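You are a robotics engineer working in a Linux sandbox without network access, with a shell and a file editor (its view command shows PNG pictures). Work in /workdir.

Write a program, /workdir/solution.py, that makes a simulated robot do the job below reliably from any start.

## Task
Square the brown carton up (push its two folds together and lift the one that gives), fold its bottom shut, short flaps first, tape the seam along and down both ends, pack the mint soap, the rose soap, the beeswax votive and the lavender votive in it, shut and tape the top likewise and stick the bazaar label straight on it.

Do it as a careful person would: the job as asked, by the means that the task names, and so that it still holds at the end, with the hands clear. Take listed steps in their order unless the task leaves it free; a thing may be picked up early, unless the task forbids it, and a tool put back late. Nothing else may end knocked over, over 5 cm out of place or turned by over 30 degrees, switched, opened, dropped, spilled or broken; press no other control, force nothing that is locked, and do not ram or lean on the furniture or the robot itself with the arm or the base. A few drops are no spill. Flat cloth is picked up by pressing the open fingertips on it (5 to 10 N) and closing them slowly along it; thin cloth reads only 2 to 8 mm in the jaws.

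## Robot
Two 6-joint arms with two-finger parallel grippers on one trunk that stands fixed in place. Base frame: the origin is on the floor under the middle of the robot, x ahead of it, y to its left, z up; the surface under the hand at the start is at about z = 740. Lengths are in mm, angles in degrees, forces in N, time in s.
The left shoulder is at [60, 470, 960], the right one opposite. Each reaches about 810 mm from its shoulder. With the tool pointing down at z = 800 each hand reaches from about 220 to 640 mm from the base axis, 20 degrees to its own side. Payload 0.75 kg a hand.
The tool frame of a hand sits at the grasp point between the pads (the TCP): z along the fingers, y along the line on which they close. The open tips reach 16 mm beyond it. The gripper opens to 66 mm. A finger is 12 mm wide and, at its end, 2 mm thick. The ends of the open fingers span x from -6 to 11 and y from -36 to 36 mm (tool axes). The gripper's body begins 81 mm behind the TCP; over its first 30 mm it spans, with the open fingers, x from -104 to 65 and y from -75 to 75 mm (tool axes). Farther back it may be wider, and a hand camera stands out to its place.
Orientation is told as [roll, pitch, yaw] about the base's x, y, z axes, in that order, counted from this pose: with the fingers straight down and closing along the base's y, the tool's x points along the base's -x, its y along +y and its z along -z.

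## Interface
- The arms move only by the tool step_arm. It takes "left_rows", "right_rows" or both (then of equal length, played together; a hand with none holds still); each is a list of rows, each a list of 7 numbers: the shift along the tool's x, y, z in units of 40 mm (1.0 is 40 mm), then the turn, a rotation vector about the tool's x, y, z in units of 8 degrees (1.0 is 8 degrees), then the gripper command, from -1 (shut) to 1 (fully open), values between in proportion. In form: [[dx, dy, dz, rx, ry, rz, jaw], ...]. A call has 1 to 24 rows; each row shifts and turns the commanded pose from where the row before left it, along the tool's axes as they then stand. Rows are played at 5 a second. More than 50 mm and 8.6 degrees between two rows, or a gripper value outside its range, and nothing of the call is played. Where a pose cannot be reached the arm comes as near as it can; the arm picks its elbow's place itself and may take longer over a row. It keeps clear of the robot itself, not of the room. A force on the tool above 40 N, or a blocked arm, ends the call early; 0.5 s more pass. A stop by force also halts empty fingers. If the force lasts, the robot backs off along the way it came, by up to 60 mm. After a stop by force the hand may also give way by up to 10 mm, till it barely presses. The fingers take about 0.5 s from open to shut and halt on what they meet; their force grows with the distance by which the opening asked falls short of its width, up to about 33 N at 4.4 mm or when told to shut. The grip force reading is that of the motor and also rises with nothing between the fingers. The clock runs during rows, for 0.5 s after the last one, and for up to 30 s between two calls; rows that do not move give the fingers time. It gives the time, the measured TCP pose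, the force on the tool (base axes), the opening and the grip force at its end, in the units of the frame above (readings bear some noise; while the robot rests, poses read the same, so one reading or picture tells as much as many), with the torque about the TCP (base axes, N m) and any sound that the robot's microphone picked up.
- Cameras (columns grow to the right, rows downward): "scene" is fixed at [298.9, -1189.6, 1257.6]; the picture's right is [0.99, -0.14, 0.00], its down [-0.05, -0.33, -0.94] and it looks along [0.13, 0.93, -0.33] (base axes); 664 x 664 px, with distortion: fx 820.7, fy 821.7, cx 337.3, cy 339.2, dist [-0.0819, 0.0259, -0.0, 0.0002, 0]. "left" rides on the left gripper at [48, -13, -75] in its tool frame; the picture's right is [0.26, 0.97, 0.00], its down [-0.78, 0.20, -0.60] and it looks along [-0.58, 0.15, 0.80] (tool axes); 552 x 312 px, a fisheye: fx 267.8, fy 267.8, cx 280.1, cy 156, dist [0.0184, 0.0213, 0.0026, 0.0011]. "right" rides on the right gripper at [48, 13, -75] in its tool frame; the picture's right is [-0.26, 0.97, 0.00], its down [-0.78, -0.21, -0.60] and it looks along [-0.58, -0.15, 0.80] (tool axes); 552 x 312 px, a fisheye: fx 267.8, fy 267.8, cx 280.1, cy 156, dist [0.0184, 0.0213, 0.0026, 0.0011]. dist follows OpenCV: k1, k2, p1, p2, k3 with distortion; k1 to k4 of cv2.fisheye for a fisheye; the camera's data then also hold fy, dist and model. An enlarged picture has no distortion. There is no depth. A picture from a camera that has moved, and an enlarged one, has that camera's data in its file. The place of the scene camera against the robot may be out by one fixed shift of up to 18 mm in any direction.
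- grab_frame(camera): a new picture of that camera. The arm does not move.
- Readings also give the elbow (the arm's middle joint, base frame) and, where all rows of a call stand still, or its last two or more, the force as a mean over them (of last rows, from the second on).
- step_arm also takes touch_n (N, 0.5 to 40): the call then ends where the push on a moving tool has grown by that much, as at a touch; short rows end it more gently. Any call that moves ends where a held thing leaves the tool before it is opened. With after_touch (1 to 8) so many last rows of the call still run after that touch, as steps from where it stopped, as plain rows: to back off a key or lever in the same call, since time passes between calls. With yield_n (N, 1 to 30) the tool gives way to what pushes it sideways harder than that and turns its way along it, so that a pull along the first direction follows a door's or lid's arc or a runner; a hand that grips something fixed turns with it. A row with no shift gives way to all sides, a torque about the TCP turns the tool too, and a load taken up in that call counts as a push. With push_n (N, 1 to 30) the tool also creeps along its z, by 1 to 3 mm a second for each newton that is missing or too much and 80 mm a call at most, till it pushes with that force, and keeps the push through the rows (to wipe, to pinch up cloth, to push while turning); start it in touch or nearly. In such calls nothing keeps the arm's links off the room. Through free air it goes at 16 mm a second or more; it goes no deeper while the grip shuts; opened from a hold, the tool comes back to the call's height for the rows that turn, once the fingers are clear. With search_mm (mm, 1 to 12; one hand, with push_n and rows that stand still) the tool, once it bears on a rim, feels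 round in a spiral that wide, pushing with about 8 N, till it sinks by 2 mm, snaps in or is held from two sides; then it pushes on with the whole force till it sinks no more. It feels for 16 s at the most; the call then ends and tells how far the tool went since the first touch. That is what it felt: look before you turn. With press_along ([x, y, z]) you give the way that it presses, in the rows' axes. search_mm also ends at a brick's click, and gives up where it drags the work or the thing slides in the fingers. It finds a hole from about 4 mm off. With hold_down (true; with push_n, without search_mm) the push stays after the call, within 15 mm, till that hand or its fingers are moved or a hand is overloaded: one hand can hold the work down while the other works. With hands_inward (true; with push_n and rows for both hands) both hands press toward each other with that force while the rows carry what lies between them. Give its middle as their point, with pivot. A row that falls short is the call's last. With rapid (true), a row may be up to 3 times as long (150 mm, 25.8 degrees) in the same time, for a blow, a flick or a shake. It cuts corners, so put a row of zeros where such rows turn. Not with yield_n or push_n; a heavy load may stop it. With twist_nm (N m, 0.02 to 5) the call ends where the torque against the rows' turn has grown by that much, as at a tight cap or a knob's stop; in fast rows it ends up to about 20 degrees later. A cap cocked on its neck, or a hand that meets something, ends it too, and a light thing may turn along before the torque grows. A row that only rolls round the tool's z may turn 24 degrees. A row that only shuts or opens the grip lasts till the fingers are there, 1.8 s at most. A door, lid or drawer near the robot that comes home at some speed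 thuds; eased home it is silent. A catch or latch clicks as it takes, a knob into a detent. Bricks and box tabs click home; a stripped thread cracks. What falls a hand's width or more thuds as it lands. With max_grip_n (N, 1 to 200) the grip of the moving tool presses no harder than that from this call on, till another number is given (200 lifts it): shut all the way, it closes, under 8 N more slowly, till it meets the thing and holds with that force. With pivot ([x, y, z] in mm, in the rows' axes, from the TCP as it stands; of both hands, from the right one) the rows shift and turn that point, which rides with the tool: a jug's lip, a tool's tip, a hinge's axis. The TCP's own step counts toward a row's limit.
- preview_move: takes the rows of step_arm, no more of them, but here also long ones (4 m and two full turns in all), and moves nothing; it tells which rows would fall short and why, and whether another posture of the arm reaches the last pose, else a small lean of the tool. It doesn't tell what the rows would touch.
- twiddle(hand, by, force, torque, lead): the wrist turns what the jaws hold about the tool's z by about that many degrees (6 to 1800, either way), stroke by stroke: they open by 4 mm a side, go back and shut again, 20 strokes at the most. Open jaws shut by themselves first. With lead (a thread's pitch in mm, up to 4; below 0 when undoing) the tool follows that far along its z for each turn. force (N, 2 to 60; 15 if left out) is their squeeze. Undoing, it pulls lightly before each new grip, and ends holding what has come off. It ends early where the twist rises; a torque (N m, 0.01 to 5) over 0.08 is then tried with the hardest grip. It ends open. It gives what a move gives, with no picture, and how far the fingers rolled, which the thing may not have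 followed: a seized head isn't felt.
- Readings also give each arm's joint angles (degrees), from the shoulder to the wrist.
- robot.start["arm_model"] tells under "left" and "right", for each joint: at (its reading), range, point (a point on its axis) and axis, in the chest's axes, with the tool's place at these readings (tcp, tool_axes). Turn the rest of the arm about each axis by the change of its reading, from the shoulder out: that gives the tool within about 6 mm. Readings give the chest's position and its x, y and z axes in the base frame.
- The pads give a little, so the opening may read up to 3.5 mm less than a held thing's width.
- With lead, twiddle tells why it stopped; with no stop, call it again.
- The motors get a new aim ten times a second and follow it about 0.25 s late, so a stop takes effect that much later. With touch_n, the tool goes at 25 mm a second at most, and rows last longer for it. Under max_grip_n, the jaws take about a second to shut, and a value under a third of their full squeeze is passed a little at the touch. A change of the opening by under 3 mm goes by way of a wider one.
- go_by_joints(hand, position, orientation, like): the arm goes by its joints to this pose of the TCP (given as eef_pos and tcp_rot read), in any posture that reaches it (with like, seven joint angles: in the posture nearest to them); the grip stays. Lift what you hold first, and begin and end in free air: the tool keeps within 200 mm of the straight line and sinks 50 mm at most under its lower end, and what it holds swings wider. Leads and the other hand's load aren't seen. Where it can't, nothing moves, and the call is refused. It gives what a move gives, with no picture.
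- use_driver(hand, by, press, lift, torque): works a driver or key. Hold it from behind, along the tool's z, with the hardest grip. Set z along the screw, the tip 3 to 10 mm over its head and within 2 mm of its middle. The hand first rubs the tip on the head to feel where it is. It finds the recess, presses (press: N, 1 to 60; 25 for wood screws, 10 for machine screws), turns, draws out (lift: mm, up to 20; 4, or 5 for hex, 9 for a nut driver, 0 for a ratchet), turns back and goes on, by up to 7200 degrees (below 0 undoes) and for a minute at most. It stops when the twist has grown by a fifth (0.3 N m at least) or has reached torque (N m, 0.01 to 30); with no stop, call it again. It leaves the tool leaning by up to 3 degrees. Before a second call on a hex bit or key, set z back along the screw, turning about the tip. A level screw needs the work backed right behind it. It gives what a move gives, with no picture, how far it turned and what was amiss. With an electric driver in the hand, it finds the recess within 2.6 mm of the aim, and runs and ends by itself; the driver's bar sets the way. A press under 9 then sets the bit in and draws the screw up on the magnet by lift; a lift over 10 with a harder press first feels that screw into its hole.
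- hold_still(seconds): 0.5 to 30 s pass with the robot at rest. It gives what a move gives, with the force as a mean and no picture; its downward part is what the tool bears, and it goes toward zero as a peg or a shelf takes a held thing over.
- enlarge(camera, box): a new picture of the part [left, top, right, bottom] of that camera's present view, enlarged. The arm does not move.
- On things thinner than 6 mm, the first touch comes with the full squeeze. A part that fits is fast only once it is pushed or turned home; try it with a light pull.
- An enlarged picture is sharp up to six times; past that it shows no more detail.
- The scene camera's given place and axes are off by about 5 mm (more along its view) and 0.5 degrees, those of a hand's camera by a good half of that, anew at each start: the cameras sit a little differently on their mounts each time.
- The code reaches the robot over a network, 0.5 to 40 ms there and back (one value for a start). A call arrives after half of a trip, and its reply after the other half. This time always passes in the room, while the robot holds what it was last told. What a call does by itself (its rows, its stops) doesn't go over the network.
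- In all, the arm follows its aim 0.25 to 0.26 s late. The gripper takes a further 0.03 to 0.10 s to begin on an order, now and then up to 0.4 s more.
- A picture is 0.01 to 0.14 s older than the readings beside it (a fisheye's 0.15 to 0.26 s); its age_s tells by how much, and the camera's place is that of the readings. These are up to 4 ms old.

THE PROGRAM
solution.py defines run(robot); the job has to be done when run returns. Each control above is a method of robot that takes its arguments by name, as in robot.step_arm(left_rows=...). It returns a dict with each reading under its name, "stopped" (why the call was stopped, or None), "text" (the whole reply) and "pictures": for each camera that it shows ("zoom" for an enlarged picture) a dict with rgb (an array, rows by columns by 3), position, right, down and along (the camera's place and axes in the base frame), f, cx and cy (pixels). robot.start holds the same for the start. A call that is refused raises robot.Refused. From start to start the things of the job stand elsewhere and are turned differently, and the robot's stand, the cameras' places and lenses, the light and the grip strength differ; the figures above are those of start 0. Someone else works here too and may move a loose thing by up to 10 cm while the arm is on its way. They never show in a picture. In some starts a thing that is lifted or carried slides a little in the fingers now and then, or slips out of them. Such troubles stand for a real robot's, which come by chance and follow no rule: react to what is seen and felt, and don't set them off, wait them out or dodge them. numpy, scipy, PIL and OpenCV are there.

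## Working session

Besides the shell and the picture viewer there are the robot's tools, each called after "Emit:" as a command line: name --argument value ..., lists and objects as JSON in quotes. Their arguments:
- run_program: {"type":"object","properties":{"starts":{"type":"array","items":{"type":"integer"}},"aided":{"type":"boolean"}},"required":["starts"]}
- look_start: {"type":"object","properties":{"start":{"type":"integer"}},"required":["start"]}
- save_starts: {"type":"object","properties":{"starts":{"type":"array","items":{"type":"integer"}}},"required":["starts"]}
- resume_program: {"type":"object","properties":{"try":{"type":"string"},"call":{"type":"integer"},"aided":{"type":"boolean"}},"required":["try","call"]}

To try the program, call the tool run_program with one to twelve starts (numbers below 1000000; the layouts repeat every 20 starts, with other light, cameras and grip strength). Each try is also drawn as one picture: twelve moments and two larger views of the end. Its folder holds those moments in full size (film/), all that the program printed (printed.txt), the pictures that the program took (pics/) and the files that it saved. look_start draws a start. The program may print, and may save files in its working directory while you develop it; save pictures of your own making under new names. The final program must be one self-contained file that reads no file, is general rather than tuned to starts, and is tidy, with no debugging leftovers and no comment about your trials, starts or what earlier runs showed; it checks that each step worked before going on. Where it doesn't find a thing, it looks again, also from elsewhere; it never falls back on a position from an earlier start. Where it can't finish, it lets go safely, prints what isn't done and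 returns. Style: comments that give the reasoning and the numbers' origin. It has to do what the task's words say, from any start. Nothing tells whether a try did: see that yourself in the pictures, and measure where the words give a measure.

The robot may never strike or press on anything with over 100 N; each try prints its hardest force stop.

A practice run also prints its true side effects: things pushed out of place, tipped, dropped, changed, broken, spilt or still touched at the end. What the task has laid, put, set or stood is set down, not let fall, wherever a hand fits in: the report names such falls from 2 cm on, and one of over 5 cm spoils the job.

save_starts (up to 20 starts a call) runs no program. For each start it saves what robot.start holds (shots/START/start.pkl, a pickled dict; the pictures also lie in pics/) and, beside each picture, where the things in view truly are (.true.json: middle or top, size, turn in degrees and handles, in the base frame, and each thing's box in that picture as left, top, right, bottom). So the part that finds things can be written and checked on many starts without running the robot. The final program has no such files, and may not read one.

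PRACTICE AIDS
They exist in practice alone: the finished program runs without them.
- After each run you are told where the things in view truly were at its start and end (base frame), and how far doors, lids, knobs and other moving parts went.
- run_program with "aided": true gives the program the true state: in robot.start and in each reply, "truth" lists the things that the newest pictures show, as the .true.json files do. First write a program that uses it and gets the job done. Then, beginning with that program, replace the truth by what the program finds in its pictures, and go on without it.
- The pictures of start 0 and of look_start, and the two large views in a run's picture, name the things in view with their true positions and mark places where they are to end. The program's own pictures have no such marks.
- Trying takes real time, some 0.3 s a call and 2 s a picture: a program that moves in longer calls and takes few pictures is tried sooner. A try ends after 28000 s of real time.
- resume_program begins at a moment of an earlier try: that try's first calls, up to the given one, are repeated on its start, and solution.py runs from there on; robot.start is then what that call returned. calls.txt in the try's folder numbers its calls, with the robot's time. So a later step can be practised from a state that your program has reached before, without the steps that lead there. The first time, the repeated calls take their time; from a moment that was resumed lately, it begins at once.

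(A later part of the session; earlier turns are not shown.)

```bash
cd /workdir && cat fin/05things.py fin/06find.py
```

```text
# ---------------------------------------------------------------- the things, as measured in pictures

LONG, WIDE, FLAP, BOARD = 220.0, 150.0, 75.0, 3.4      # the carton's inside, its flaps' length, its board
HINGES = 47.3, 50.7      # from the middle of a wall to the creases of a short and of a long flap


class Carton:
    """The carton as a tube with x along its long walls and z toward the end that is being worked.

    Sides 0 and 2 face +x and -x and have the short flaps. skew is the angle between the walls;
    folds are the angles of that end's flaps, inward from straight, and then those of the far end's.
    """

    def __init__(self, p, R, skew=90.0, folds=(0,) * 8):
        self.p, self.R, self.skew, self.folds = p, R, skew, vec(*folds)

    @classmethod
    def lying(cls, x, y, yaw, skew):
        """On a long wall, whose left crease is at x, y, with the bottom flaps toward the robot."""
        u = heading(yaw)
        middle = vec(x, y, TABLE_Z + BOARD) + u * LONG / 2 + (u * cosd(skew) + Z * sind(skew)) * WIDE / 2
        return cls(middle, np.column_stack([u, Z, np.cross(u, Z)]), skew)

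    @classmethod
    def standing(cls, x, y, yaw, skew, *folds):
        """On the edges of its far flaps while those are open, else on its shut bottom."""
        rise = BOARD / 2 if folds[5] > 45 else FLAP * cosd(folds[5])
        return cls(vec(x, y, TABLE_Z + rise + HINGES[1]), turn(Z, yaw), skew, folds)

    @property
    def yaw(self):
        return azimuth(self.R[:, 0])

    def out(self, k):
        return self.R @ heading(90 * k + (0 if k % 2 else self.skew - 90))

    def wall(self, k):
        to_wall = heading(self.skew) * WIDE if k % 2 else X * LONG
        return self.p + self.R @ to_wall / 2 * (1 if k < 2 else -1) + self.out(k) * BOARD / 2

    def hinge(self, k):
        return self.wall(k) + self.R[:, 2] * HINGES[k % 2]

    def by_hinge(self, k, inward, up, along=0.0):
        """A point by a standing carton's crease; along is counterclockwise, seen from above."""
        return self.hinge(k) - self.out(k) * inward + Z * up + np.cross(Z, self.out(k)) * along

    def on_flap(self, k, fold, r, along=0.0):
        return self.by_hinge(k, r * sind(fold), r * cosd(fold), along)

    @property
    def top(self):
        """The middle of the seam, once the flaps are shut."""
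        return self.p + Z * (HINGES[1] + BOARD / 2)

    def sides(self):
        """Each side's wall, its flap at the worked end and its far flap."""
        sides = []
        for k in range(4):
            R = np.column_stack([self.out(k), np.cross(self.R[:, 2], self.out(k)), self.R[:, 2]])
            width = LONG if k % 2 else WIDE
            sides.append([Box(self.wall(k), R, vec(BOARD / 2, width / 2 + 1, HINGES[k % 2]))])
            for end, fold in ((1, self.folds[k]), (-1, self.folds[k + 4])):
                axes = R @ turn(Y, -end * fold)
                middle = self.wall(k) + (R[:, 2] * HINGES[k % 2] + axes[:, 2] * FLAP / 2) * end
                sides[-1].append(Box(middle, axes, vec(BOARD, width - 3, FLAP) / 2))
        return sides

    def boxes(self):
        return [box for side in self.sides() for box in side]


# A loose thing: its coloured parts, the boxes that it fills, and the turn after which it looks the same.
Kind = namedtuple("Kind", "parts solid period")


def soap(colour):
    """70 long, 46 wide and 26 high, with a paper band round its middle."""
    ends = [block((0, y, 753), 0, (44, 20, 25)) for y in (-24.5, 24.5)]
    return Kind([(colour, ends, [block((0, 0, 753), 0, (47, 28, 27))])], [block((0, 0, 753), 0, (46, 70, 26))], 180)


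def votive(colour):
    """48 across and 36 high, with a paper band below its top 10."""
    top, band = block((0, 0, 771), 0, (48, 48, 10), True), block((0, 0, 753), 0, (48, 48, 25), True)
    return Kind([(colour, [top], [band])], [block((0, 0, 758), 0, (48, 48, 36), True)], 0)


def tape_gun():
    """On its side; x runs along the handle to the roller."""
    handle, roll = block((-90.7, -17.3, 769), 0, (125.5, 22, 34)), block((36, 9, 768), 0, (107, 107, 50), True)
    nose = block((105, -35, 769), 0, (97, 55, 58))
    return Kind([("red", [handle], [roll, block((-15, -17, 760), 0, (30, 40, 50))]), ("tape", [roll], [handle, nose])],
                [handle, block((36, 9, 769), 0, (110, 110, 58), True), nose], 360)


def feeder():
    """x runs along the label, which stands out over the feeder's near edge."""
    label, case = block((0, 0, 815), 0, (114, 76, 0.6)), block((26, 0, 777), 0, (118, 120, 74))
    return Kind([("white", [label], []), ("black", [case], [label])], [label, case], 360)


FLAT = Carton.lying(-185, 0, 0, 2.0).boxes()      # the folded board keeps its walls 2 degrees apart
GOODS = {"beeswax votive": votive("yellow"), "lavender votive": votive("violet"),
         "mint soap": soap("green"), "rose soap": soap("pink")}
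KINDS = {"flat carton": Kind([("card", FLAT, [])], FLAT, 180), "tape gun": tape_gun(), "label": feeder(), **GOODS}


def at_place(boxes, place):
    """Boxes given about the origin, moved to a place (x, y, yaw) on the table."""
    return moved(boxes, level(place, 0), turn(Z, place[2]))


def seen_parts(views, places, names, walls=()):
    """The named things' coloured parts in each view, with whatever may hide them, as fit takes them."""
    solids = {name: at_place(KINDS[name].solid, place) for name, place in places.items() if name != "flat carton"}
    parts = [(colour, at_place(boxes, places[name]), at_place(screens, places[name]) + list(walls)
              + [box for other in solids if other != name for box in solids[other]])
             for name in names for colour, boxes, screens in KINDS[name].parts]
    return [(view, *part) for view in views for part in parts]


def seek(views, name, near=None):
    """(score, place) of a thing by the maps of the table; yaws are told as they lie ahead of the robot."""
    kind = KINDS[name]
    first = -180 if name == "flat carton" else -90      # the carton's x points to the robot's right
    score, *place = search(views, kind.parts, range(first, first + max(kind.period, 1), 10), near)
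    return score, vec(*place)


# How far an arm's joints, shoulder, camera and camera tilt may well be off.
ERROR_SPREAD = [1.5, 0.7, 0.7, 3, 2, 3] + [4] * 3 + [2.5] * 3 + [0.4] * 3


def calibrate(views, places, errors, reaches):
    """Both arms' errors and the things' places, such that all views agree."""
    def unpack(x):
        return (dict(zip(places, x[30:].reshape(-1, 3))),
                dict(zip(SIDE, map(Errors.of, x[:30].reshape(2, -1)))))

    def model(x):
        places, errors = unpack(x)
        return seen_parts([view.corrected(errors[view.hand]) for view in views], places, places)

    found = fit(model, np.r_[np.zeros(30), *places.values()], ERROR_SPREAD * 2 + [25, 25, 12] * len(places), reaches,
                np.r_[*errors["left"], *errors["right"], *places.values()])
    return *unpack(found.x), found.share


def table_edges(views):
    """The x of the table's near edge and the y of its left one: where its grey sets in most steeply."""
    match, seen = chart(views, "table", TABLE_Z)
    xs, ys = CELLS[:, 0, 0], CELLS[0, :, 1]
    rise = cv2.blur(np.diff(match, axis=0) * seen[1:] * seen[:-1], (1, 3))[:, np.abs(ys + 220) < 350].mean(1)
    fall = cv2.blur(-np.diff(match, axis=1) * seen[:, 1:] * seen[:, :-1], (3, 1))[np.abs(xs - 500) < 150].mean(0)
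    return xs[np.argmax(rise * (xs[1:] < 400))] + CELL / 2, ys[np.argmax(fall * (ys[1:] > 50))] + CELL / 2


# ---------------------------------------------------------------- finding things

# Looks at the table as (x, y, azimuth, lean, roll). Each arm's set turns every joint widely, to show its error.
SURVEY = {"left": [(470, 60, -100, 75, 180), (440, -100, -60, 30, 90), (470, 60, -80, 45, -90),
                   (450, -300, -80, 45, -90), (470, 60, 0, 60, 180), (470, 60, 60, 30, 90)],
          "right": [(450, -300, 60, 75, 180), (450, -300, 120, 15, 0), (470, 60, 140, 45, 90),
                    (440, -100, 80, 45, 90), (450, -300, 0, 45, 180), (450, -300, -100, 30, -90)]}
PARK = {"left": Row(vec(310, 290, 1050), aim(-55, 8)), "right": Row(vec(310, -450, 1050), aim(40, 8))}
# Where to look for a thing that is not where it was.
SWEEP = [("left", 420, 100), ("right", 450, -200), ("right", 520, -500), ("left", 580, 100), ("right", 600, -150)]


def camera_axis(hand):
    return vec(-0.58, 0.15 * SIDE[hand], 0.8)


def looking(hand, target, R, distance):
    """The pose in which a hand's camera has the target in the middle of its picture."""
    return Row(target - R @ (vec(48, -13 * SIDE[hand], -75) + camera_axis(hand) * distance), R, OPEN)


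def sound(found):
    """Whether a fit may be trusted: a right one has 55 to 100 % of its outline on edges, a wrong one under 35."""
    return found.share > 0.45 and found.count >= 12


class Finder(Body):
    """Knows where the loose things and the carton are, and keeps the room up to date with them."""

    def __init__(self, robot):
        super().__init__(robot)
        self.places, self.carton, self.edges = {}, None, None
        self.room["far side"] = [block((855, 0, 900), 0, (330, 1400, 400))]      # where the leaflet stands

    def park(self, *hands):
        for hand in hands:
            if norm(self.arms[hand].p - PARK[hand].p) > 1:
                self.go(hand, PARK[hand])

    def note(self, name, place):
        self.places[name] = place
        self.room[name] = at_place(KINDS[name].solid, place)

    def forget(self, name):
        del self.places[name], self.room[name]

    def note_carton(self, carton):
        self.carton = carton
        for k, (wall, flap, far_flap) in enumerate(carton.sides()):
            self.room[f"carton wall {k}"], self.room[f"carton flap {k}"] = [wall, far_flap], [flap]

    def survey(self):
        """Looks over the table from many postures, which finds the things and the arms' errors together."""
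        self.room["unknown"] = [block((600, 0, 780), 0, (800, 1400, 80))]
        views = [self.look(hand) for hand in SIDE]
        self.park(*SIDE)
        for hand, looks in SURVEY.items():
            views.append(self.look(hand))
            for x, y, *way in looks:
                self.go(hand, looking(hand, vec(x, y, TABLE_Z), aim(*way), 350))
                views.append(self.look(hand))
            self.park(hand)
        errors = {hand: arm.errors for hand, arm in self.arms.items()}
        # The big and the brightly coloured things show even in the blurred maps of the raw readings.
        for names, reaches in ((["flat carton", *GOODS], (36, 24, 16, 10)), (KINDS, (10, 6, 4, 3))):
            places, errors, share = calibrate(views, {name: seek(views, name)[1] for name in names}, errors, reaches)
            views = [view.corrected(errors[view.hand]) for view in views]
        if share < 0.6:
            raise Trouble("the pictures of the table do not agree with each other")
        for hand, arm in self.arms.items():
            arm.correct(errors[hand])
            arm.restart(*arm.sent)
        self.edges = table_edges(views)
        for name, place in places.items():
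            self.note(name, place)
        for name in places:
            self.find(name, views)
        del self.room["unknown"]

    def look_at(self, hand, target, distance=330.0, toward=None, slant=0.0):
        """A new view of a point, about slant from straight down and, if given, toward an azimuth."""
        options = []
        for az, lean, roll in product(range(-180, 180, 20), (0, 20, 40, 60), (0, 90, -90, 180)):
            R = aim(az, lean, roll)
            sight = R @ camera_axis(hand)
            wanted = aim(azimuth(sight) if toward is None else toward, slant)[:, 2]
            options.append(([looking(hand, target, R, distance)], -norm(sight - wanted) * 40))
        plan = self.choose(hand, options, OPEN, enough=30, other=self.other(hand))
        if plan is None:
            raise Trouble(f"the {hand} hand cannot look at {np.round(target)}")
        self.go(hand, plan.way[0], plan.qs[0])
        return self.look(hand)

    def refit(self, name, views):
        """Seeks a thing in these views: where it was, then near there, then anywhere."""
        walls = self.carton.boxes() if self.carton else []
        was = self.places[name]
        for near in (False, was, None):
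            guess = was if near is False else seek(views, name, near)[1]
            found = fit(lambda x: seen_parts(views, {**self.places, name: x}, [name], walls), guess, (20, 20, 15),
                        (16, 10, 6, 4, 3))
            if sound(found) and max(found.doubt[:2]) < 3:
                self.note(name, found.x)
                return True
        return False

    def find(self, name, views=()):
        """Finds a thing anew, in those views if it shows there, else by looking about. Tells how far it has moved."""
        was = self.places[name]
        if not (views and self.refit(name, views)):
            for hand, x, y in [("left" if was[1] > 0 else "right", *was[:2])] + SWEEP:
                self.park(*set(SIDE) - {hand})
                if self.refit(name, [self.look_at(hand, vec(x, y, TABLE_Z))]):
                    break
            else:
                raise Trouble(f"the {name} is not to be seen")
        change = self.places[name] - was
        return norm(change[:2]) + abs(wrap(change[2], KINDS[name].period or 1))

    def fit_carton(self, views, make, guesses, spread):
        """The best fit of make(*numbers) to the views from the guesses, and from places round the first if need be."""
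        screens = [box for name in self.places for box in self.room[name]]

        def model(x):
            boxes = make(*x).boxes()
            return [(view, colour, boxes, screens) for view in views for colour in ("card", "shade")]

        def fitted(guess):
            # The outer outline pulls the place in from afar; the inner edges are too many for that.
            rough = fit(lambda x: model(x)[::2], guess, np.r_[spread[:3], vec(*spread[3:]) / 2], (36, 24, 16)).x
            return fit(model, np.r_[rough[:3], guess[3:]], spread, (16, 12, 8, 6, 4, 3), rough)

        found = [fitted(guess) for guess in guesses]
        for distance, az in product((45, 90), range(0, 360, 60)):
            if max(each.share for each in found) < 0.68:
                found.append(fitted(np.r_[guesses[0][:2] + heading(az)[:2] * distance, guesses[0][2:]]))
        return max(found, key=lambda each: each.share)

    def see_tube(self, make, guesses, spread, looks):
        """Looks from (hand, toward, slant) after another till the carton fits; tells whether it does."""
        views = []
        for hand, toward, slant in looks:
            views.append(self.look_at(hand, self.carton.p + Z * 40, 340, toward, slant))
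            found = self.fit_carton(views[-2:], make, guesses, spread)
            log(f'   [{self.n}] see', found.x, round(found.share, 2), found.count, found.doubt.max().round(1))
            if found.share > 0.6 and found.count > 60 and max(found.doubt[:2]) < 2:
                self.note_carton(make(*found.x))
                return True
        return False

    def see_carton(self, *changes, looks=(("right", None, 22), ("right", 60, 45), ("right", 0, 35))):
        """Finds the standing carton anew. Each change, as {side: fold}, is one way that its flaps may stand now."""
        c = self.carton
        guesses = [np.r_[c.p[:2], c.yaw % 360, c.skew, [change.get(k, c.folds[k]) for k in range(8)]] for change in changes or [{}]]
        sway = 0.1 if c.folds[5] > 45 else 5      # it sways on its long far flaps while they are open
        if not self.see_tube(Carton.standing, guesses, (20, 20, 8, 5, 15, 15, 15, 15, 0.1, sway, 0.1, sway), looks):
            raise Trouble("the carton is not seen standing")
        return self.carton
```

```bash
cd /workdir && cat fin/07goods.py fin/08open.py
```

```text
# ---------------------------------------------------------------- moving the goods

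PACKING_LEANS = 25, 30      # steeper, the hand does not reach the carton's floor; flatter, it meets the rim
Grip = namedtuple("Grip", "lean side turn")      # turn: of the hand's azimuth against the thing's yaw


def is_soap(name):
    return "soap" in name


def holding(name, place, grip, rise=0.0):
    """The tool's pose as it grips a good at a place: across a soap's width, or round a votive's upper half."""
    R = turn(Z, place[2] + grip.turn) @ turn(X, grip.side) @ aim(0, grip.lean)
    return Row(level(place, TABLE_Z + (24 if is_soap(name) else 30) + rise), R)


def footprint(boxes):
    """Points round the edges of boxes, seen from above."""
    ring = np.array([a + (b - a) * t for a, b in zip(SQUARE, np.roll(SQUARE, -1, 0)) for t in np.arange(0, 1, 0.1)])
    return np.vstack([box.p + (np.clip(ring / norm(ring)[:, None] if box.round else ring, -1, 1) * box.half[:2]) @ box.R.T[:2]
                      for box in boxes])


def apart(points, boxes):
    """The least level distance from each of the points to the upright boxes."""
    return np.min([box_gaps(box._replace(half=box.half + Z * 1000), points) for box in boxes], 0)


class Mover(Finder):
    """Picks the goods up and sets them down."""

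    def grip_plan(self, hand, name, leans, sides=(0,), jaw=OPEN):
        """(plan, grip) for taking a good with that hand, or (None, None) if the hand finds no room."""
        options = {}
        for grip in product(leans, sides, (90, -90) if is_soap(name) else range(-180, 180, 15)):
            row = holding(name, self.places[name], Grip(*grip))
            way = [Row(row.p - row.R[:, 2] * 35 + Z * 40, row.R, jaw), row, Row(row.p + Z * 60, row.R)]
            options[Grip(*grip)] = way, -abs(grip[0] - 28) / 4 - abs(grip[1]) / 3
        plan = self.choose(hand, options.values(), jaw, (name,), 12, self.other(hand))
        if plan is None or plan.gap < 1 or plan.worth < -25:
            return None, None
        return plan, next(grip for grip, (way, _) in options.items() if way is plan.way)

    def grip_plans(self, name):
        """The hands' ways to take a good, best first; then those that lean oddly and narrow the jaws."""
        for leans, sides, jaw in (((15, 28, 40), (0,), OPEN), (range(-24, 64, 8), (0, -9, 9, -18, 18), 58)):
            found = [pair for hand in SIDE if (pair := self.grip_plan(hand, name, leans, sides, jaw))[0]]
            yield from sorted(found, key=lambda pair: -pair[0].worth)

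    def take(self, name, plan, grip):
        """Grips a good and lifts it. Tells whether it is held; if not, its place is known anew."""
        hand, arm = plan.hand, self.arms[plan.hand]
        self.park(*set(SIDE) - {hand})
        above = self.begin(plan, f"grip the {name}")[0]
        if self.find(name, [self.look(hand)]) > 15 or norm(arm.p - above.p) > 1:
            return False
        row = holding(name, self.places[name], grip)
        row = Row(row.p, row.R if is_soap(name) else above.R)
        if not self.move(hand, Row(row.p - row.R[:, 2] * 20 + Z * 15, row.R), row, speed=80, may_stop=True):
            self.move(hand, Row(jaw=SHUT), STAY, STAY, max_grip_n=20)
            # The goods are 46 and 48 across, less what the pads give.
            if 40 < arm.opening < 51 and not self.move(hand, Row(row.p + Z * 60), speed=100, may_stop=True):
                self.forget(name)
                arm.load = np.array([[*(row.R.T @ (-Z * 11)), 42 if is_soap(name) else 31]])
                return True
        self.move(hand, Row(jaw=OPEN), STAY, Row(above.p))
        self.find(name)
        return False

    def put(self, name, plan):
        """Sets the held good down at the end of the plan's way and draws the hand back along it."""
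        arm = self.arms[plan.hand]
        *over, down = self.begin(plan, f"set the {name} down")
        self.move(plan.hand, *over[1:], Row(down.p + Z * 8), speed=80)
        self.feel(plan.hand, -Z, 24, lag=2)
        self.move(plan.hand, Row(jaw=arm.opening + 11), STAY, STAY)
        arm.load = np.zeros((0, 4))
        self.move(plan.hand, *over[::-1], speed=90)

    def free_spots(self, hand, name, kept_free):
        """(merit, spot) for places on the table in that hand's reach, best where they suit the right hand too."""
        spots = (CELLS + Z * TABLE_Z)[::3, ::3].reshape(-1, 3)
        things = [box for other, boxes in self.room.items() for box in boxes if other not in ("table", name)]
        things += at_place([block((-150, -17, TABLE_Z), 0, (200, 120, 1))], self.places["tape gun"])      # the hand's room
        room = np.minimum(apart(spots, things) - 45, apart(spots, kept_free) - 30)
        reach = {each: norm((spots - shoulder(each))[:, :2]) for each in SIDE}
        merit = np.minimum(room, 30) - np.clip(reach["right"] - 590, 0, 80) / 3 - np.abs(spots[:, 1]) / 20
        good = (room > 0) & (reach[hand] < 630) & (spots[:, 0] > self.edges[0] + 42) & (spots[:, 1] < self.edges[1] - 42)
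        return sorted(zip(merit[good], spots[good]), key=lambda pair: -pair[0])[:25]

    def setting_plan(self, hand, name, grip, kept_free):
        """(plan, place) for setting a good down outside those boxes, or (None, None)."""
        options = []
        for (merit, spot), az in product(self.free_spots(hand, name, kept_free), range(-180, 180, 20)):
            place = vec(*spot[:2], az - grip.turn)
            # The right hand reaches farthest straight out from its shoulder, and must point along a soap.
            askew = abs(wrap(az - azimuth(spot - shoulder("right")), 180)) * is_soap(name)
            if apart(footprint(at_place(GOODS[name].solid, place)), kept_free).min() > 3:
                options.append(([holding(name, place, grip, 60), holding(name, place, grip)], merit - askew / 4, place))
        plan = self.choose(hand, [option[:2] for option in options], 58, (name,), 10)
        return plan, plan and next(place for way, _, place in options if way is plan.way)

    def relocate(self, name, kept_free):
        """Sets a good down outside those boxes."""
        for _ in range(4):
            for plan, grip in self.grip_plans(name):
                setting, place = self.setting_plan(plan.hand, name, grip, kept_free)
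                if setting and setting.gap > 0:
                    break
            else:
                raise Trouble(f"no way is found to move the {name}")
            if self.take(name, plan, grip):
                self.put(name, setting)
                self.note(name, place)
                self.find(name, [self.look(plan.hand)])
                return
        raise Trouble(f"the {name} could not be taken")

    def in_the_way(self, boxes, plans=()):
        """The goods that stand in those boxes or would be brushed by a hand that follows one of the plans."""
        gaps = [self.room.gaps(plan.hand, plan.qs, self.arms[plan.hand].balls(SHUT)) for plan in plans]
        return [name for name in GOODS if name in self.places
                and (apart(footprint(self.room[name]), boxes).min() < 0 or any(each[name].min() < 3 for each in gaps))]


# ---------------------------------------------------------------- squaring the carton and standing it up

SEAM = 133.0      # the seam's azimuth at which the right wrist gets the gun over both ends of the carton
OVERBEND = 134.0      # a crease springs back by about 40 %, and the walls go no farther than 135


def flat_outline(place, margin=0.0):
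    return block(level(place, TABLE_Z), place[2], vec(LONG + WIDE, 2 * (HINGES[1] + FLAP), 0) + 2 * margin)


def folds_apart(a, b):
    """How far the flat carton's two folds are from each other at two places."""
    return sum(norm(level(a - b, 0) + (heading(a[2]) - heading(b[2])) * s * (LONG + WIDE) / 2) for s in (1, -1))


def dragged(place, spot, stroke):
    """The flat carton's places as a spot of it is drawn along; friction resists turning as if at 130 mm out."""
    places = [place]
    for _ in range(6):
        lever = np.cross(Z, turn(Z, places[-1][2]) @ spot)
        spin = lever @ stroke / 6 / (130 ** 2 + spot @ spot)
        places.append(places[-1] + stroke / 6 - lever * spin + Z * math.degrees(spin))
    return places


def fold_arc(left_fold, u, skew):
    """Where the right fold is when the walls stand at that angle."""
    return left_fold + u * (LONG + WIDE * cosd(skew)) + Z * WIDE * sind(skew)


def at_fold(foot, R, height):
    """A leaning hand whose lower fingertip stands on the table, opened till the upper one is that high over foot.

    A flat carton gives only if it is pushed within a millimetre or two of its creases' axes; pushed
    at its boards' outer corners, it locks. The arm is not that exact, but the table and the jaws are.
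    """
    across = R[:, 1] * np.sign(R[2, 1])
    span = height / across[2]
    return tip_row(foot + Z * height - across * span / 2, R, max(span - 5, SHUT))      # each tip is 2.5 thick


class Opener(Mover):
    """Turns the flat carton into a tube that stands with its bottom flaps up."""

    @property
    def spot(self):
        """Where both hands reach all round the carton, and far enough on the table to press on it."""
        return vec(max(400, self.edges[0] + 85), -195, 0)

    def squaring_plans(self, place, least):
        """The left and the right hand's ways to square the carton at a place; None if worth less than least."""
        u, found = heading(place[2]), []
        for skip, offset in product(((), tuple(GOODS)), (0, -25, 25)):
            fold = level(place, TABLE_Z) - u * (LONG + WIDE) / 2 + np.cross(Z, u) * offset
            options = {"left": [], "right": []}
            for lean, roll, yaw in product((32, 27, 37), (90, -90), (0, -15, 15, -30, 30)):
                merit = -abs(yaw) / 5 - abs(lean - 32) / 2 - abs(offset) / 15 - 5 * len(skip) / 4
                # Each hand leans from outside, the left one more in the end, to clear the rising wall.
                R, end = aim(place[2] + yaw, lean, roll), aim(place[2] + yaw, 43, roll)
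                options["left"].append(([at_fold(fold - u * 6 + Z * z, R, BOARD) for z in (70, 0)]
                                        + [at_fold(fold + Z * 12, end, BOARD)], merit))
                R, height = aim(place[2] + 180 + yaw, lean, roll), BOARD + WIDE * sind(2)
                options["right"].append(([at_fold(fold + u * (LONG + WIDE + 7) + Z * z, R, height) for z in (70, 0)]
                                         + [at_fold(fold_arc(fold, u, skew), R, height) for skew in (45, 90, OVERBEND)], merit))
            plans = [self.choose(hand, options[hand], 12, ("flat", "carton", *skip), 12) for hand in SIDE]
            if all(plans) and min(plan.worth for plan in plans) > least:
                found.append(plans)
        return max(found, key=lambda plans: plans[0].worth + plans[1].worth, default=None)

    def standing_plan(self, lying):
        """The right hand's way to pinch the upper bottom flap, let the tube hang from it and stand it on the spot."""
        az, hinge = lying.yaw + 90, lying.hinge(1)
        hang = vec(max(hinge[0] - 18, 350), np.clip(hinge[1], -260, -130), 990)
        goal = self.spot + heading(SEAM - 90) * (WIDE + BOARD) / 2 + Z * (TABLE_Z + 2 * HINGES[1] + FLAP)
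        options = []
        for lean, roll, side in product((85, 77, 69), (90, -90), (0, -15, 15, -30, 30)):
            def pose(p, az, lean):
                return Row(p - aim(az, lean)[:, 2] * FLAP / 2, aim(az, lean, roll) @ turn(Y, side))
            # The hand comes in slanting, over the robot's stand. The hanging tube bends the crease by 5 degrees.
            ahead = hinge - heading(az) * 68
            options.append(([pose(ahead + Z * 50, az, 66), pose(ahead - Z * 8, az, 66), pose(hinge, az, lean),
                             pose(hinge + Z * 50, az, lean), pose(hinge + (hang - hinge) * 0.8 + Z * 8, az, 55),
                             pose(hang, az, -5), pose(goal + Z * 30, SEAM - 90, -5), pose(goal + Z * 2, SEAM - 90, -5),
                             pose(goal + Z * 62, SEAM - 90, 5)],
                            -abs(side) / 5 - (85 - lean) / 4))
        return self.choose("right", options, 60, ("flat", "carton", *GOODS), 15)

    def squaring_place(self):
        """The nearest place for the flat carton at which both hands can square it, and their plans for that."""
        here = self.places["flat carton"]
        others = [vec(*place) for place in product(range(380, 481, 25), range(-320, -139, 20), range(-110, -59, 10))]
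        fixed = footprint(self.room["tape gun"] + self.room["label"])
        for place in [here] + sorted(others, key=lambda other: folds_apart(other, here)):
            least = -9 if place is here else 2      # a drag falls short, so it aims at a clearly better place
            if place is not here and apart(fixed, [flat_outline(place)]).min() < 20:
                continue
            left_fold = level(place, 0) - heading(place[2]) * (LONG + WIDE) / 2
            standing = self.standing_plan(Carton.lying(*left_fold[:2], place[2], 80))
            if standing and standing.worth > least and (plans := self.squaring_plans(place, least)):
                return place, plans
        raise Trouble("there is no place where both hands can square the carton")

    def drag(self, goal, kept_free):
        """One stroke toward the goal with the open fingertips pressed on the flat carton."""
        place, options = self.places["flat carton"], []
        fixed = footprint(self.room["tape gun"] + self.room["label"])
        nearest = min(apart(fixed, [flat_outline(place)]).min(), 12)
        for a, b in product(range(-150, 151, 50), (-40, 0, 40)):      # on the walls, which do not give
            spot = vec(a, b, 0)
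            start, end = (level(x, TABLE_Z + 12) + turn(Z, x[2]) @ spot for x in (place, goal))
            for share in (1.15, 0.6):
                stroke = (end - start) * share
                places = dragged(place, spot, stroke)
                if min(apart(fixed, [flat_outline(x)]).min() for x in places) >= nearest - 2:
                    for lean in (5, 20, 35):
                        R = aim(azimuth(start - shoulder("right")), lean)
                        way = [tip_row(tip, R, OPEN) for tip in (start + Z * 50, start, start + stroke)]
                        options.append((way, -folds_apart(places[-1], goal) / 2 - lean / 5, places))
        plan = self.choose("right", [option[:2] for option in options], OPEN, ("flat", *GOODS))
        if plan is None:
            raise Trouble("the flat carton cannot be drawn nearer")
        places = next(places for way, _, places in options if way is plan.way)
        swept = [flat_outline(x, 10) for x in places]
        for name in self.in_the_way(swept, [plan]):
            self.relocate(name, swept + kept_free)
        self.park("left")
        _, start, end = self.begin(plan, "drag the carton")
        self.move("right", Row(start.p + Z * 8))
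        self.feel("right", -Z, 24, step=2, lag=2)
        z = self.right.at[2]
        self.move("right", Row(level(start.p, z), push=-Z * 7), STAY, Row(level(end.p, z)), STAY,
                  Row(push=NIL), Row(end.p + Z * 50), speed=60)
        self.note("flat carton", places[-1])
        self.find("flat carton", [self.look_at("right", level(self.places["flat carton"], TABLE_Z), 380)])

    def lay_ready(self):
        """Brings the flat carton to where it can be squared, with the goods out of the way; gives the plans."""
        for _ in range(10):
            place, plans = self.squaring_place()
            behind = unit(level(-plans[0].way[0].R[:, 2], 0))
            kept_free = [block(self.spot, SEAM, (LONG + 70, WIDE + 70, 1)), flat_outline(place, 10),
                         block(plans[0].way[0].p + behind * 50, azimuth(behind), (120, 70, 1))]
            if place is not self.places["flat carton"]:
                self.drag(place, kept_free)
                continue
            for name in self.in_the_way(kept_free[:1], plans):
                self.relocate(name, kept_free)
            self.park(*SIDE)
            self.begin(plans[0], "reach the left fold")
            self.begin(plans[1], "reach the right fold")
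            if self.find("flat carton", [self.look(hand) for hand in SIDE]) < 8 and all(
                    norm(self.arms[plan.hand].p - plan.way[0].p) < 1 for plan in plans):
                return plans
        raise Trouble("the flat carton could not be laid ready")

    def push_open(self, left, right, skew):
        """Pushes the right fold toward the left one, which a fingertip stops, and lifts it round its arc."""
        u, L, R = heading(self.places["flat carton"][2]), self.left, self.right
        start = right.way[1].p - u * 7 - fold_arc(NIL, u, 2)
        flat = (right.way[1].p - left.way[1].p) @ u - 9      # between the hands, once both touch
        planted = (left, right) if skew < 6 else (left,)
        self.together({plan.hand: [Row(plan.way[1].p + Z * 12), Row(plan.way[1].p - Z * 3, push=-Z * 3), STAY]
                       for plan in planted}, speed=50)
        for arm in (self.arms[plan.hand] for plan in planted):
            self.move(arm.hand, Row(level(arm.p, arm.at[2] - 0.5)))
        if skew < 6:
            for _ in range(6):
                before = R.at
                self.move("right", Row(R.p - u * 6, push=-Z * 2 - u * 3))
                if (R.at - L.at) @ u < flat + 3 and (before - R.at) @ u < 3:
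                    break
            start = R.at - fold_arc(NIL, u, 2)
        else:      # a fold that is already up does not lock, and gives way unfelt
            beside = fold_arc(start, u, skew) + (u * cosd(skew / 2) + Z * sind(skew / 2)) * 20
            self.move("right", Row(beside + Z * 40), Row(beside))

        def arc(angle, force):
            """The fingertip stays in the notch between the fold's boards if it presses along the short wall."""
            inward = -u * cosd(angle) - Z * sind(angle)
            return Row(fold_arc(start, u, angle) + inward * min(2, angle / 20), push=inward * force)

        def lift(force, *angles, stay=STAY):
            nonlocal start
            before, way = L.at, [arc(max(angle, skew), force) for angle in angles]
            held = [stay._replace(push=u * 0.8 * force * cosd(angles[-1]))] * len(way)
            stop = self.together({"left": held, "right": way}, may_stop=True)
            start = start + u * min((L.at - before) @ u, 0)      # the carton follows as the left arm gives way
            return stop

        # The creases need 10 N along the carton to give, up to about 30 degrees, and then less and less.
        if lift(6, 2, 10) or lift(13, 10, 14, 14) or lift(12, 22, 30) or lift(8, 38, 45) or (R.at - L.at) @ u > flat - 30:
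            self.together({"left": [Row(push=NIL)], "right": [Row(right.way[1].p + Z * 3, push=NIL)]})
            self.together({plan.hand: [plan.way[0]] for plan in (left, right)})
            return
        lift(6, 52, 60)
        lift(5, 70, 80, stay=Row(L.p + left.way[2].p - left.way[1].p - u * 6, left.way[2].R))
        lift(5, 87, 95)
        self.move("left", Row(push=NIL), Row(L.p - L.R[:, 2] * 50), Row(L.p - u * 110 + Z * 150), speed=120)
        # Past upright, the fingertip's height alone sets the angle.
        there = np.linspace(95, OVERBEND, 6)
        self.move("right", *(arc(angle, 4) for angle in there), STAY, *(arc(angle, 0) for angle in there[::-1]),
                  Row(arc(90, 0).p + Z * 45), speed=50)

    def see_lying(self, *skews):
        """Finds the tube as it lies on a long wall; gives the place that it would have if it were flat."""
        c = self.carton
        fold = c.wall(3) - c.R[:, 0] * LONG / 2
        looks = ("right", 30, 50), ("left", -40, 45), ("right", 70, 30)
        if not self.see_tube(Carton.lying, [vec(*fold[:2], c.yaw, skew) for skew in skews], (20, 20, 8, 12), looks):
            raise Trouble("the carton is not seen lying")
        c = self.carton
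        return level(c.wall(3) + c.R[:, 0] * WIDE / 2, c.yaw)

    def square(self):
        """Opens the flat carton till it stays nearly square by itself."""
        plans, skew = self.lay_ready(), 2.0
        for _ in range(5):
            place = self.places["flat carton"]
            self.push_open(*plans, skew)
            self.forget("flat carton")
            self.note_carton(Carton.lying(*(place - heading(place[2]) * (LONG + WIDE) / 2)[:2], place[2], 80))
            self.park("left")
            place, skew = self.see_lying(80, 45, 15, 3), self.carton.skew
            if skew > 72:
                return
            self.note("flat carton", place)
            plans = self.squaring_plans(place, -30)
            if plans is None:
                break
            self.park("right")
            for plan in plans:
                rise = Z * WIDE * sind(skew) * (plan.hand == "right")
                self.go(plan.hand, plan.way[0]._replace(p=plan.way[0].p + rise), plan.qs[0])
        raise Trouble("the carton does not stay square")

    def stand_up(self):
        """Stands the squared tube on the spot, bottom flaps up."""
        for _ in range(3):
            lying = self.carton
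            way = self.begin(self.standing_plan(lying), "pinch the carton's flap")
            self.move("right", Row(jaw=60), *way[1:3], speed=100)
            self.move("right", Row(jaw=SHUT), STAY, STAY, max_grip_n=200)
            log('   pinch', self.right.opening)
            self.move("right", *way[3:7], speed=100)
            self.move("right", way[7], speed=40)
            self.move("right", Row(jaw=45), STAY, way[8])
            self.note_carton(Carton.standing(*self.spot[:2], SEAM, lying.skew, *[0] * 8))
            try:
                self.see_carton()
                return
            except Trouble:
                self.note_carton(lying)
                self.see_lying(lying.skew)
        raise Trouble("the carton could not be stood up")
```

```bash
cd /workdir && cat fin/09flaps.py exp.py; cat gunx.py tp.py
```

```text
# ---------------------------------------------------------------- folding the flaps

# Tip paths as (inward, up) from a flap's crease, with the force (inward, down) to push with. A flap is
# ploughed over level and only then pressed down, as a fingertip that sticks to it would drag the carton.
BACKSTOP = [(-70, 58, 0, 0), (-55, -15, 0, 0), (-5, -15, 0, 0), (-5, -15, 2.5, 0), (-5, -15, 3.5, 0),
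            (-5, -15, 2.5, 0), (-5, -15, 0, 0), (-5, -15, 0, 0)]
FIRST_PLOUGH = [(-66, 90, 0, 0), (-56, 56, 0, 0), (-2, 60, 2, 0), (22, 58, 4, 0), (66, 48, 5, 3), (66, 25, 3, 6),
                (58, 5, 0, 11), (58, 3, 0, 18)]
SECOND_PLOUGH = [(-55, -15, 0, 0), (-70, 58, 0, 0), (-58, 58, 0, 0), (-2, 64, 2, 0), (30, 62, 3, 0), (70, 56, 5, 2),
                 (110, 46, 4, 4), (108, 25, 2, 6), (106, 8, 1, 12), (106, 6, 0, 18)]


def ploughing(c, k, along, marks, R):
    return [tip_row(c.by_hinge(k, inward, up, along), R, SHUT, -c.out(k) * level_force - Z * down_force)
            for inward, up, level_force, down_force in marks]


def pointing(az, direction, roll):
    """Tool axes that are rolled about the level line at az, and then swung to point along direction."""
    axis = np.cross(heading(az), direction)
    return from_rotvec(axis / max(norm(axis), 1e-9) * math.degrees(math.asin(min(1, norm(axis))))) @ aim(az, 90, roll)


def clamping(hand, centre, yaw, roll, lean, gap=0.0, force=10.0):
    """A shut fingertip on the middle of an end wall, pressing toward the other hand."""
    az = yaw + 180 * (hand == "left")
    R = pointing(az, aim(az if hand == "left" or lean == 90 else 100, lean)[:, 2], roll)
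    return tip_row(centre - heading(az) * (LONG / 2 + BOARD + gap), R, SHUT, heading(az) * force)


class Folder(Opener):
    """Folds the flaps of the standing carton, and shifts it or turns it over."""

    def bend_short(self, k):
        """Bends a short flap over by a light pinch; the table takes the couple, so the carton stays put."""
        c, options = self.carton, []
        az, first = azimuth(c.out(k)), c.folds[k]
        for roll, side, along, last in product((90, -90), (0, -10, 10, -20, 20), (0, -15, 15), (10, 25)):
            def pose(fold, lean, r=61):
                # Once the flap turns on between the fingertips, its edge parts them.
                gape = (c.out(k) * cosd(lean) + Z * sind(lean)) * (FLAP - r) * sind(fold - lean)
                return tip_row(c.on_flap(k, fold, r, along) - gape / 2, aim(az, lean, roll) @ turn(Y, side))
            way = [pose(first, first, 105)._replace(jaw=50)] + [pose(fold, fold) for fold in np.linspace(first, 30, 4)]
            way += [pose(30 + 55 * t, 30 + (last - 30) * t) for t in np.linspace(0, 1, 9)[1:]]
            options.append((way, -abs(side) / 10 - abs(along) / 10 - last / 20))
        plan = self.choose("right", options, SHUT, (f"carton flap {k}", "carton wall"))
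        way = self.begin(plan, "pinch a short flap")
        self.move("right", way[1], speed=80)
        self.move("right", Row(jaw=SHUT), *[STAY] * 5, max_grip_n=7)
        self.move("right", *way[2:], speed=40)
        p = self.right.p
        self.move("right", Row(jaw=40), STAY, STAY, Row(p + Z * 30 - c.out(k) * 10), Row(p + Z * 85), speed=80, max_grip_n=200)

    def crease_short(self, k):
        """Squeezes a bent short flap against its own wall. It springs back by 45 %, and so comes to lie level."""
        c, options = self.carton, []
        az, first, r = azimuth(c.out(k)), c.folds[k], 43
        marks = [(r * sind(first) - 3, 80, OPEN), (r * sind(first) - 3, r * cosd(first) + 12, OPEN)]
        marks += [(r * sind(fold), r * cosd(fold) + 2, OPEN) for fold in np.linspace(first, 110, 5)]
        marks += [(33, -28, 45), (21, -37, 26), (9, -40, 10)]      # the inner fingertip, and the opening
        for roll, side, along in product((90, -90), (0, -10, 10), (0, -12, 12)):
            R = aim(az, 0, roll) @ turn(Y, side)
            options.append(([tip_row(c.by_hinge(k, inward - jaw / 2, up, along), R, jaw) for inward, up, jaw in marks],
                            -abs(side) / 10 - abs(along) / 10))
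        way = self.begin(self.choose("right", options, OPEN, (f"carton flap {k}", "carton wall")), "crease a short flap")
        self.move("right", *way[1:], STAY, STAY, speed=70)
        self.move("right", *way[-2:-6:-1], Row(way[0].p + Z * 5), speed=70)

    def fold_short_flaps(self):
        for k in (0, 2):
            for _ in range(5):
                fold = self.carton.folds[k]
                if fold > 84:      # any higher, and the long flaps jam on it
                    break
                if fold < 25:
                    self.bend_short(k)
                    self.see_carton({k: 42}, {k: 20}, {})
                else:
                    self.crease_short(k)
                    self.see_carton({k: 92}, {k: 68}, {})
                self.tell(f'short {k}')
            if self.carton.folds[k] <= 84:
                raise Trouble("a short flap does not stay down")

    def shut_long_flaps(self):
        """Shuts the near flap against a backstop, then the far one; the left finger stays to hold both down."""
        c = self.carton
        self.park(*SIDE)
        options = [(ploughing(c, 3, 25, BACKSTOP + SECOND_PLOUGH[:1], R) + ploughing(c, 3, 62, SECOND_PLOUGH[1:], R),
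                    -abs(yaw) / 10 - abs(lean - 68) / 2)
                   for yaw, lean in product(range(0, 60, 10), (60, 65, 70)) for R in [aim(c.yaw + 90 + yaw, lean, 180)]]
        left = self.begin(self.choose("left", options, SHUT, ("carton",)), "shut the far long flap")
        options = [(ploughing(c, 1, -15, FIRST_PLOUGH, aim(c.yaw - 90 + yaw, lean)), -abs(yaw) / 10 - abs(lean - 40) / 3)
                   for yaw, lean in product((-20, 0, 20, 40), (35, 40, 45, 50))]
        plan = self.choose("right", options, SHUT, ("carton flap 1", "carton flap 3"), other=self.other("left"))
        right = self.begin(plan, "shut the near long flap")
        self.together({"left": left[1:len(BACKSTOP)], "right": right[1:]})
        self.move("left", *left[len(BACKSTOP):])
        self.move("right", Row(push=NIL), Row(self.right.p + Z * 60))
        self.note_carton(Carton(c.p, c.R, c.skew, np.r_[[90] * 4, c.folds[4:]]))

    def clamp_plans(self, ways, what):
        """Both hands' plans, the best pair of those that ways(hand, sense, roll) gives for either sense."""
        pairs = [[self.choose(hand, [(ways(hand, sense, roll), 0) for roll in range(-180, 180, 30)], SHUT, ("carton",), 40)
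                  for hand in SIDE] for sense in (1, -1)]
        pairs = [pair for pair in pairs if all(pair)]
        if not pairs:
            raise Trouble(f"no way is found to {what}")
        self.park(*SIDE)
        return {plan.hand: self.begin(plan, what) for plan in max(pairs, key=lambda pair: min(plan.worth for plan in pair))}

    def carry(self, over):
        """Takes the carton between two fingertips and slides it to the spot; with over, turns it over on the way."""
        c = self.carton
        grasp = level(c.p, c.p[2] - 34 if over else c.p[2] + 5)      # by its centre of mass
        goal = level(self.spot, TABLE_Z + c.top[2] - grasp[2] + 1 if over else grasp[2])

        def way(hand, sense, roll):
            lean, end = 72 if hand == "left" else 60, roll + 180 * sense * SIDE[hand] * over
            marks = [(grasp + Z * 60, c.yaw, roll, lean, 35, 0), (grasp, c.yaw, roll, lean, 25, 0),
                     (grasp, c.yaw, roll, lean, 0, 0), (grasp, c.yaw, roll, lean, 0, 10 if over else 6)]
            if over:      # in the air, the tips point at each other and roll as one
                marks += [(grasp + Z * 50, c.yaw, roll, lean)] + [(vec(415, -170, 945), 95, each, 90) for each in np.linspace(roll, end, 7)]
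                marks += [(goal + Z * 50, SEAM, end, lean)]
            marks += [(goal, SEAM, end, lean, 0, 10 if over else 6), (goal, SEAM, end, lean, 0, 0),
                      (goal, SEAM, end, lean, 25, 0), (goal + Z * 80, SEAM, end, lean, 35, 0)]
            return [clamping(hand, *mark) for mark in marks]

        ways = self.clamp_plans(way, "turn the carton over" if over else "shift the carton")
        self.together({hand: each[1:] for hand, each in ways.items()})
        folds = np.roll(c.folds, 4) if over else c.folds
        self.note_carton(Carton.standing(*goal[:2], SEAM, 180 - c.skew if over else c.skew, *folds))
        self.park("left")
        self.see_carton()

    def centre(self):
        """Brings the carton back to where the gun reaches both of its ends."""
        for _ in range(4):
            off = self.carton.p - self.spot
            if abs(off[0]) < 16 and abs(off[1]) < 22 and abs(wrap(self.carton.yaw - SEAM)) < 6:
                return
            self.carry(False)
        raise Trouble("the carton could not be brought to its spot")
@guarded
def run(b):
    STATE or b.survey(); b.stage='square'
    b.square(); b.tell('squared'); b.save('lying'); b.stage='stand'
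    b.stand_up(); b.tell('stands'); b.save('stands'); b.stage='short'
    b.fold_short_flaps(); b.snap('short',b.carton.p,250); b.save('short'); b.stage='centre'
    b.centre(); b.tell('centred'); b.save('centred'); b.stage='long'
    b.shut_long_flaps(); b.snap('long',b.carton.p,250); b.see_carton(looks=(('right',133,40),('right',80,30))); b.tell('shut'); b.save('shut')
GUN=dict(beta=53,roll=180)
def gun_axes(m,phi):
    f=math.radians(phi); a=-Z*math.cos(f)+m*math.sin(f); c=-Z*math.sin(f)-m*math.cos(f)
    return np.column_stack([a,c,np.cross(a,c)])
GRIP=vec(-48,-17.3,-5); ROLLER=vec(141.5,-50.5,0)
def gun_tcp(P,m,phi):
    G=gun_axes(m,phi); return P+G@(GRIP-ROLLER), G@aim(0,GUN['beta'],180)
def take_gun(b,G,yaw,beta=42):
    Rr=b.right; A=turn(Z,yaw); p=G+A@GRIP; R=aim(yaw,beta,180)
    W=[(p-R[:,2]*70+Z*30,R),(p-R[:,2]*50,R),(p,R),(p+Z*60,R)]; strain,q=best_posture('right',W); log('grasp',strain,q)
    b.go('right',*W[0],jaw=50,like=q); b.move('right',W[1],speed=80); b.settle('right'); b.snap('g',cam='right'); b.move('right',W[2],speed=80)
    b.move('right',(None,None,0),(None,),(None,),(None,),max_grip_n=200); b.show('grip',['right']); b.snap('g',cam='right'); guninfo(b)
    b.move('right',W[3],speed=80); b.snap('g',cam='right'); guninfo(b)
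GUN_BALLS=[(36,9,0,58),(135,-45,0,32),(95,-25,0,32),(-140,-17,0,20),(-100,-17,0,20)]
def gun_load():
    A=aim(0,GUN['beta'],180); return np.array([[*(A.T@(vec(*g[:3])-GRIP)),g[3]] for g in GUN_BALLS])
def guninfo(b,tag=''):
    t=b.truth['red tape gun']; Rr=b.right
    log(f'[{b.n}] gun',tag,t['centre'],t['yaw'],t['tilt'],'red tape gun' in b.fresh,'in tool',Rr.axes.T@(np.array(t['centre'])-Rr.at),Rr.axes.T@(np.array(t['handles'][0])-Rr.at) if t['handles'] else '',[ (n,x) for n,x in b.truth.items() if 'tape' in n and n!='red tape gun' and n in b.fresh])
O3=np.zeros(3)
def gplay(b,C,e,W,mm=10,**k):
    """W: (s,z,phi,push along e,push down)"""
    Rr=b.right; P=[(Rr.p,Rr.R,Rr.push)]+[(*gun_tcp(C+e*w[0]+Z*w[1],e,w[2]),e*w[3]-Z*w[4]) for w in W]
    return b.play({'right':rows_of(P,0,mm)},**k)
def roller(b):
    Rr=b.right; return Rr.at+Rr.axes@aim(0,GUN['beta'],180).T@(ROLLER-GRIP)
def tape_test(b):
    Rr=b.right; Rr.bias+=vec(0,-.35,-.2,0,0,0); Rr.restart(*Rr.neutral())
    C,m=seam(b); e=heading(m); log(C,m); M=C+Z*10
    G=lambda *W,**k: gplay(b,C,e,W,**k)
    def tell(tag): d=roller(b)-C; log(f'[{b.n}]',tag,vec(d@e,d@np.cross(Z,e),d[2]),'o',Rr.opening)
    def see(tag,s,half=75,z=-20): tell(tag); b.snap(tag,M+e*s+Z*z,half)
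    L=b.left; L.restart(*L.neutral()); L.lead[:]=0; L.push=-Z*18; L.sent=L.commands([Row(L.p,L.R,0)])[0]['sent']
    G((-145,-45,15,0,0)); b.settle('right'); tell('near')
    G((-124,-45,15,0,0),(-124,-45,15,7,0),(-124,-45,15,7.1,0)); tell('press')
    G((-124,-10,12,7,0),mm=6); tell('up'); s0=(roller(b)-C)@e
    for z in range(-6,22,3):
        G((-124,z,10,7,0))
        if (roller(b)-C)@e>s0+15: break
    s=(roller(b)-C)@e
    G((s,z,8,1,0),(s+6,5,5,1,4),(s+8,5,5,1,4),mm=5); tell('on')
    G((-50,5,-8,1,4),(0,5,-15,1,4)); tell('top')
    o=heading(m-90); p0=L.p.copy()
    def at(oo,s): p=tcp(C+o*oo+e*s,L.R); p[2]=p0[2]; return p
    log('left tip',(tip(L)-C)@o,(tip(L)-C)@e,tip(L)[2]-C[2])
    b.play({'left':rows_of([(p0,L.R,L.push),(p0,L.R,O3),(p0+Z*25,L.R,O3),(at(65,35)+Z*25,L.R,O3)])}); L.resync()
    G((50,5,-35,1,3),(100,6,-60,1,2)); p=at(15,35)
    b.play({'left':rows_of([(L.p,L.R,O3),(p+Z*20,L.R,O3),(p,L.R,O3),(p,L.R,-Z*7),(p,L.R,-Z*13),(p,L.R,-Z*13)])}); b.show('side',['left'])
    tell('end')
    z0=roller(b)[2]
    for s in range(112,150,4):
        G((s,6,-60,1,2))
        if roller(b)[2]<z0-5: break
    G((s,-3,-60,-2,0),(124,-5,-60,-6,0),mm=3); G((124,-20,-60,-6,0),mm=3); G((124,-48,-60,-6,0),mm=6); tell('down')
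    G((150,-48,-60,0,0),mm=6); tell('away'); G((160,30,-52,0,0),mm=10); tell('up'); G((140,60,-40,0,0)); tell('up')
    L.push=O3; b.move('left',(None,),(L.p+Z*60,),(L.p+Z*100+Y*120,)); b.carton()
    b.room['carton']=block(C*vec(1,1,0)+Z*830,m,(230,160,180)); Rr.load=gun_load(); Rr.resync()
    put_gun(b,vec(504,-451,769),10)
    b.go('left',C+e*220-Z*20,aim(-50,65,180),jaw=66); b.snap('l',cam='left'); b.snap('s',C,300)
def put_gun(b,G,yaw):
    Rr=b.right; A=turn(Z,yaw); p=G+A@GRIP; R=aim(yaw,GUN['beta'],180)
    W=[(p+Z*50,R),(p,R),(p-R[:,2]*60+Z*10,R),(p-R[:,2]*70+Z*70,R)]; strain,q=best_posture('right',W); log('put',strain,q)
    b.go('right',*W[0],like=q); b.settle('right'); b.snap('g',G,220); guninfo(b)
    b.move('right',(p+Z*15,),speed=60); b.feel({'right':-Z},40,step=3,lag=3); b.snap('g',G,220); guninfo(b)
    b.move('right',(None,None,50),(None,),(None,)); Rr.load=np.zeros((0,4)); Rr.bias-=vec(0,-.35,-.2,0,0,0)
    b.move('right',(Rr.p+Z*6,),*W[2:],speed=80); b.snap('g',G,220); guninfo(b)
```

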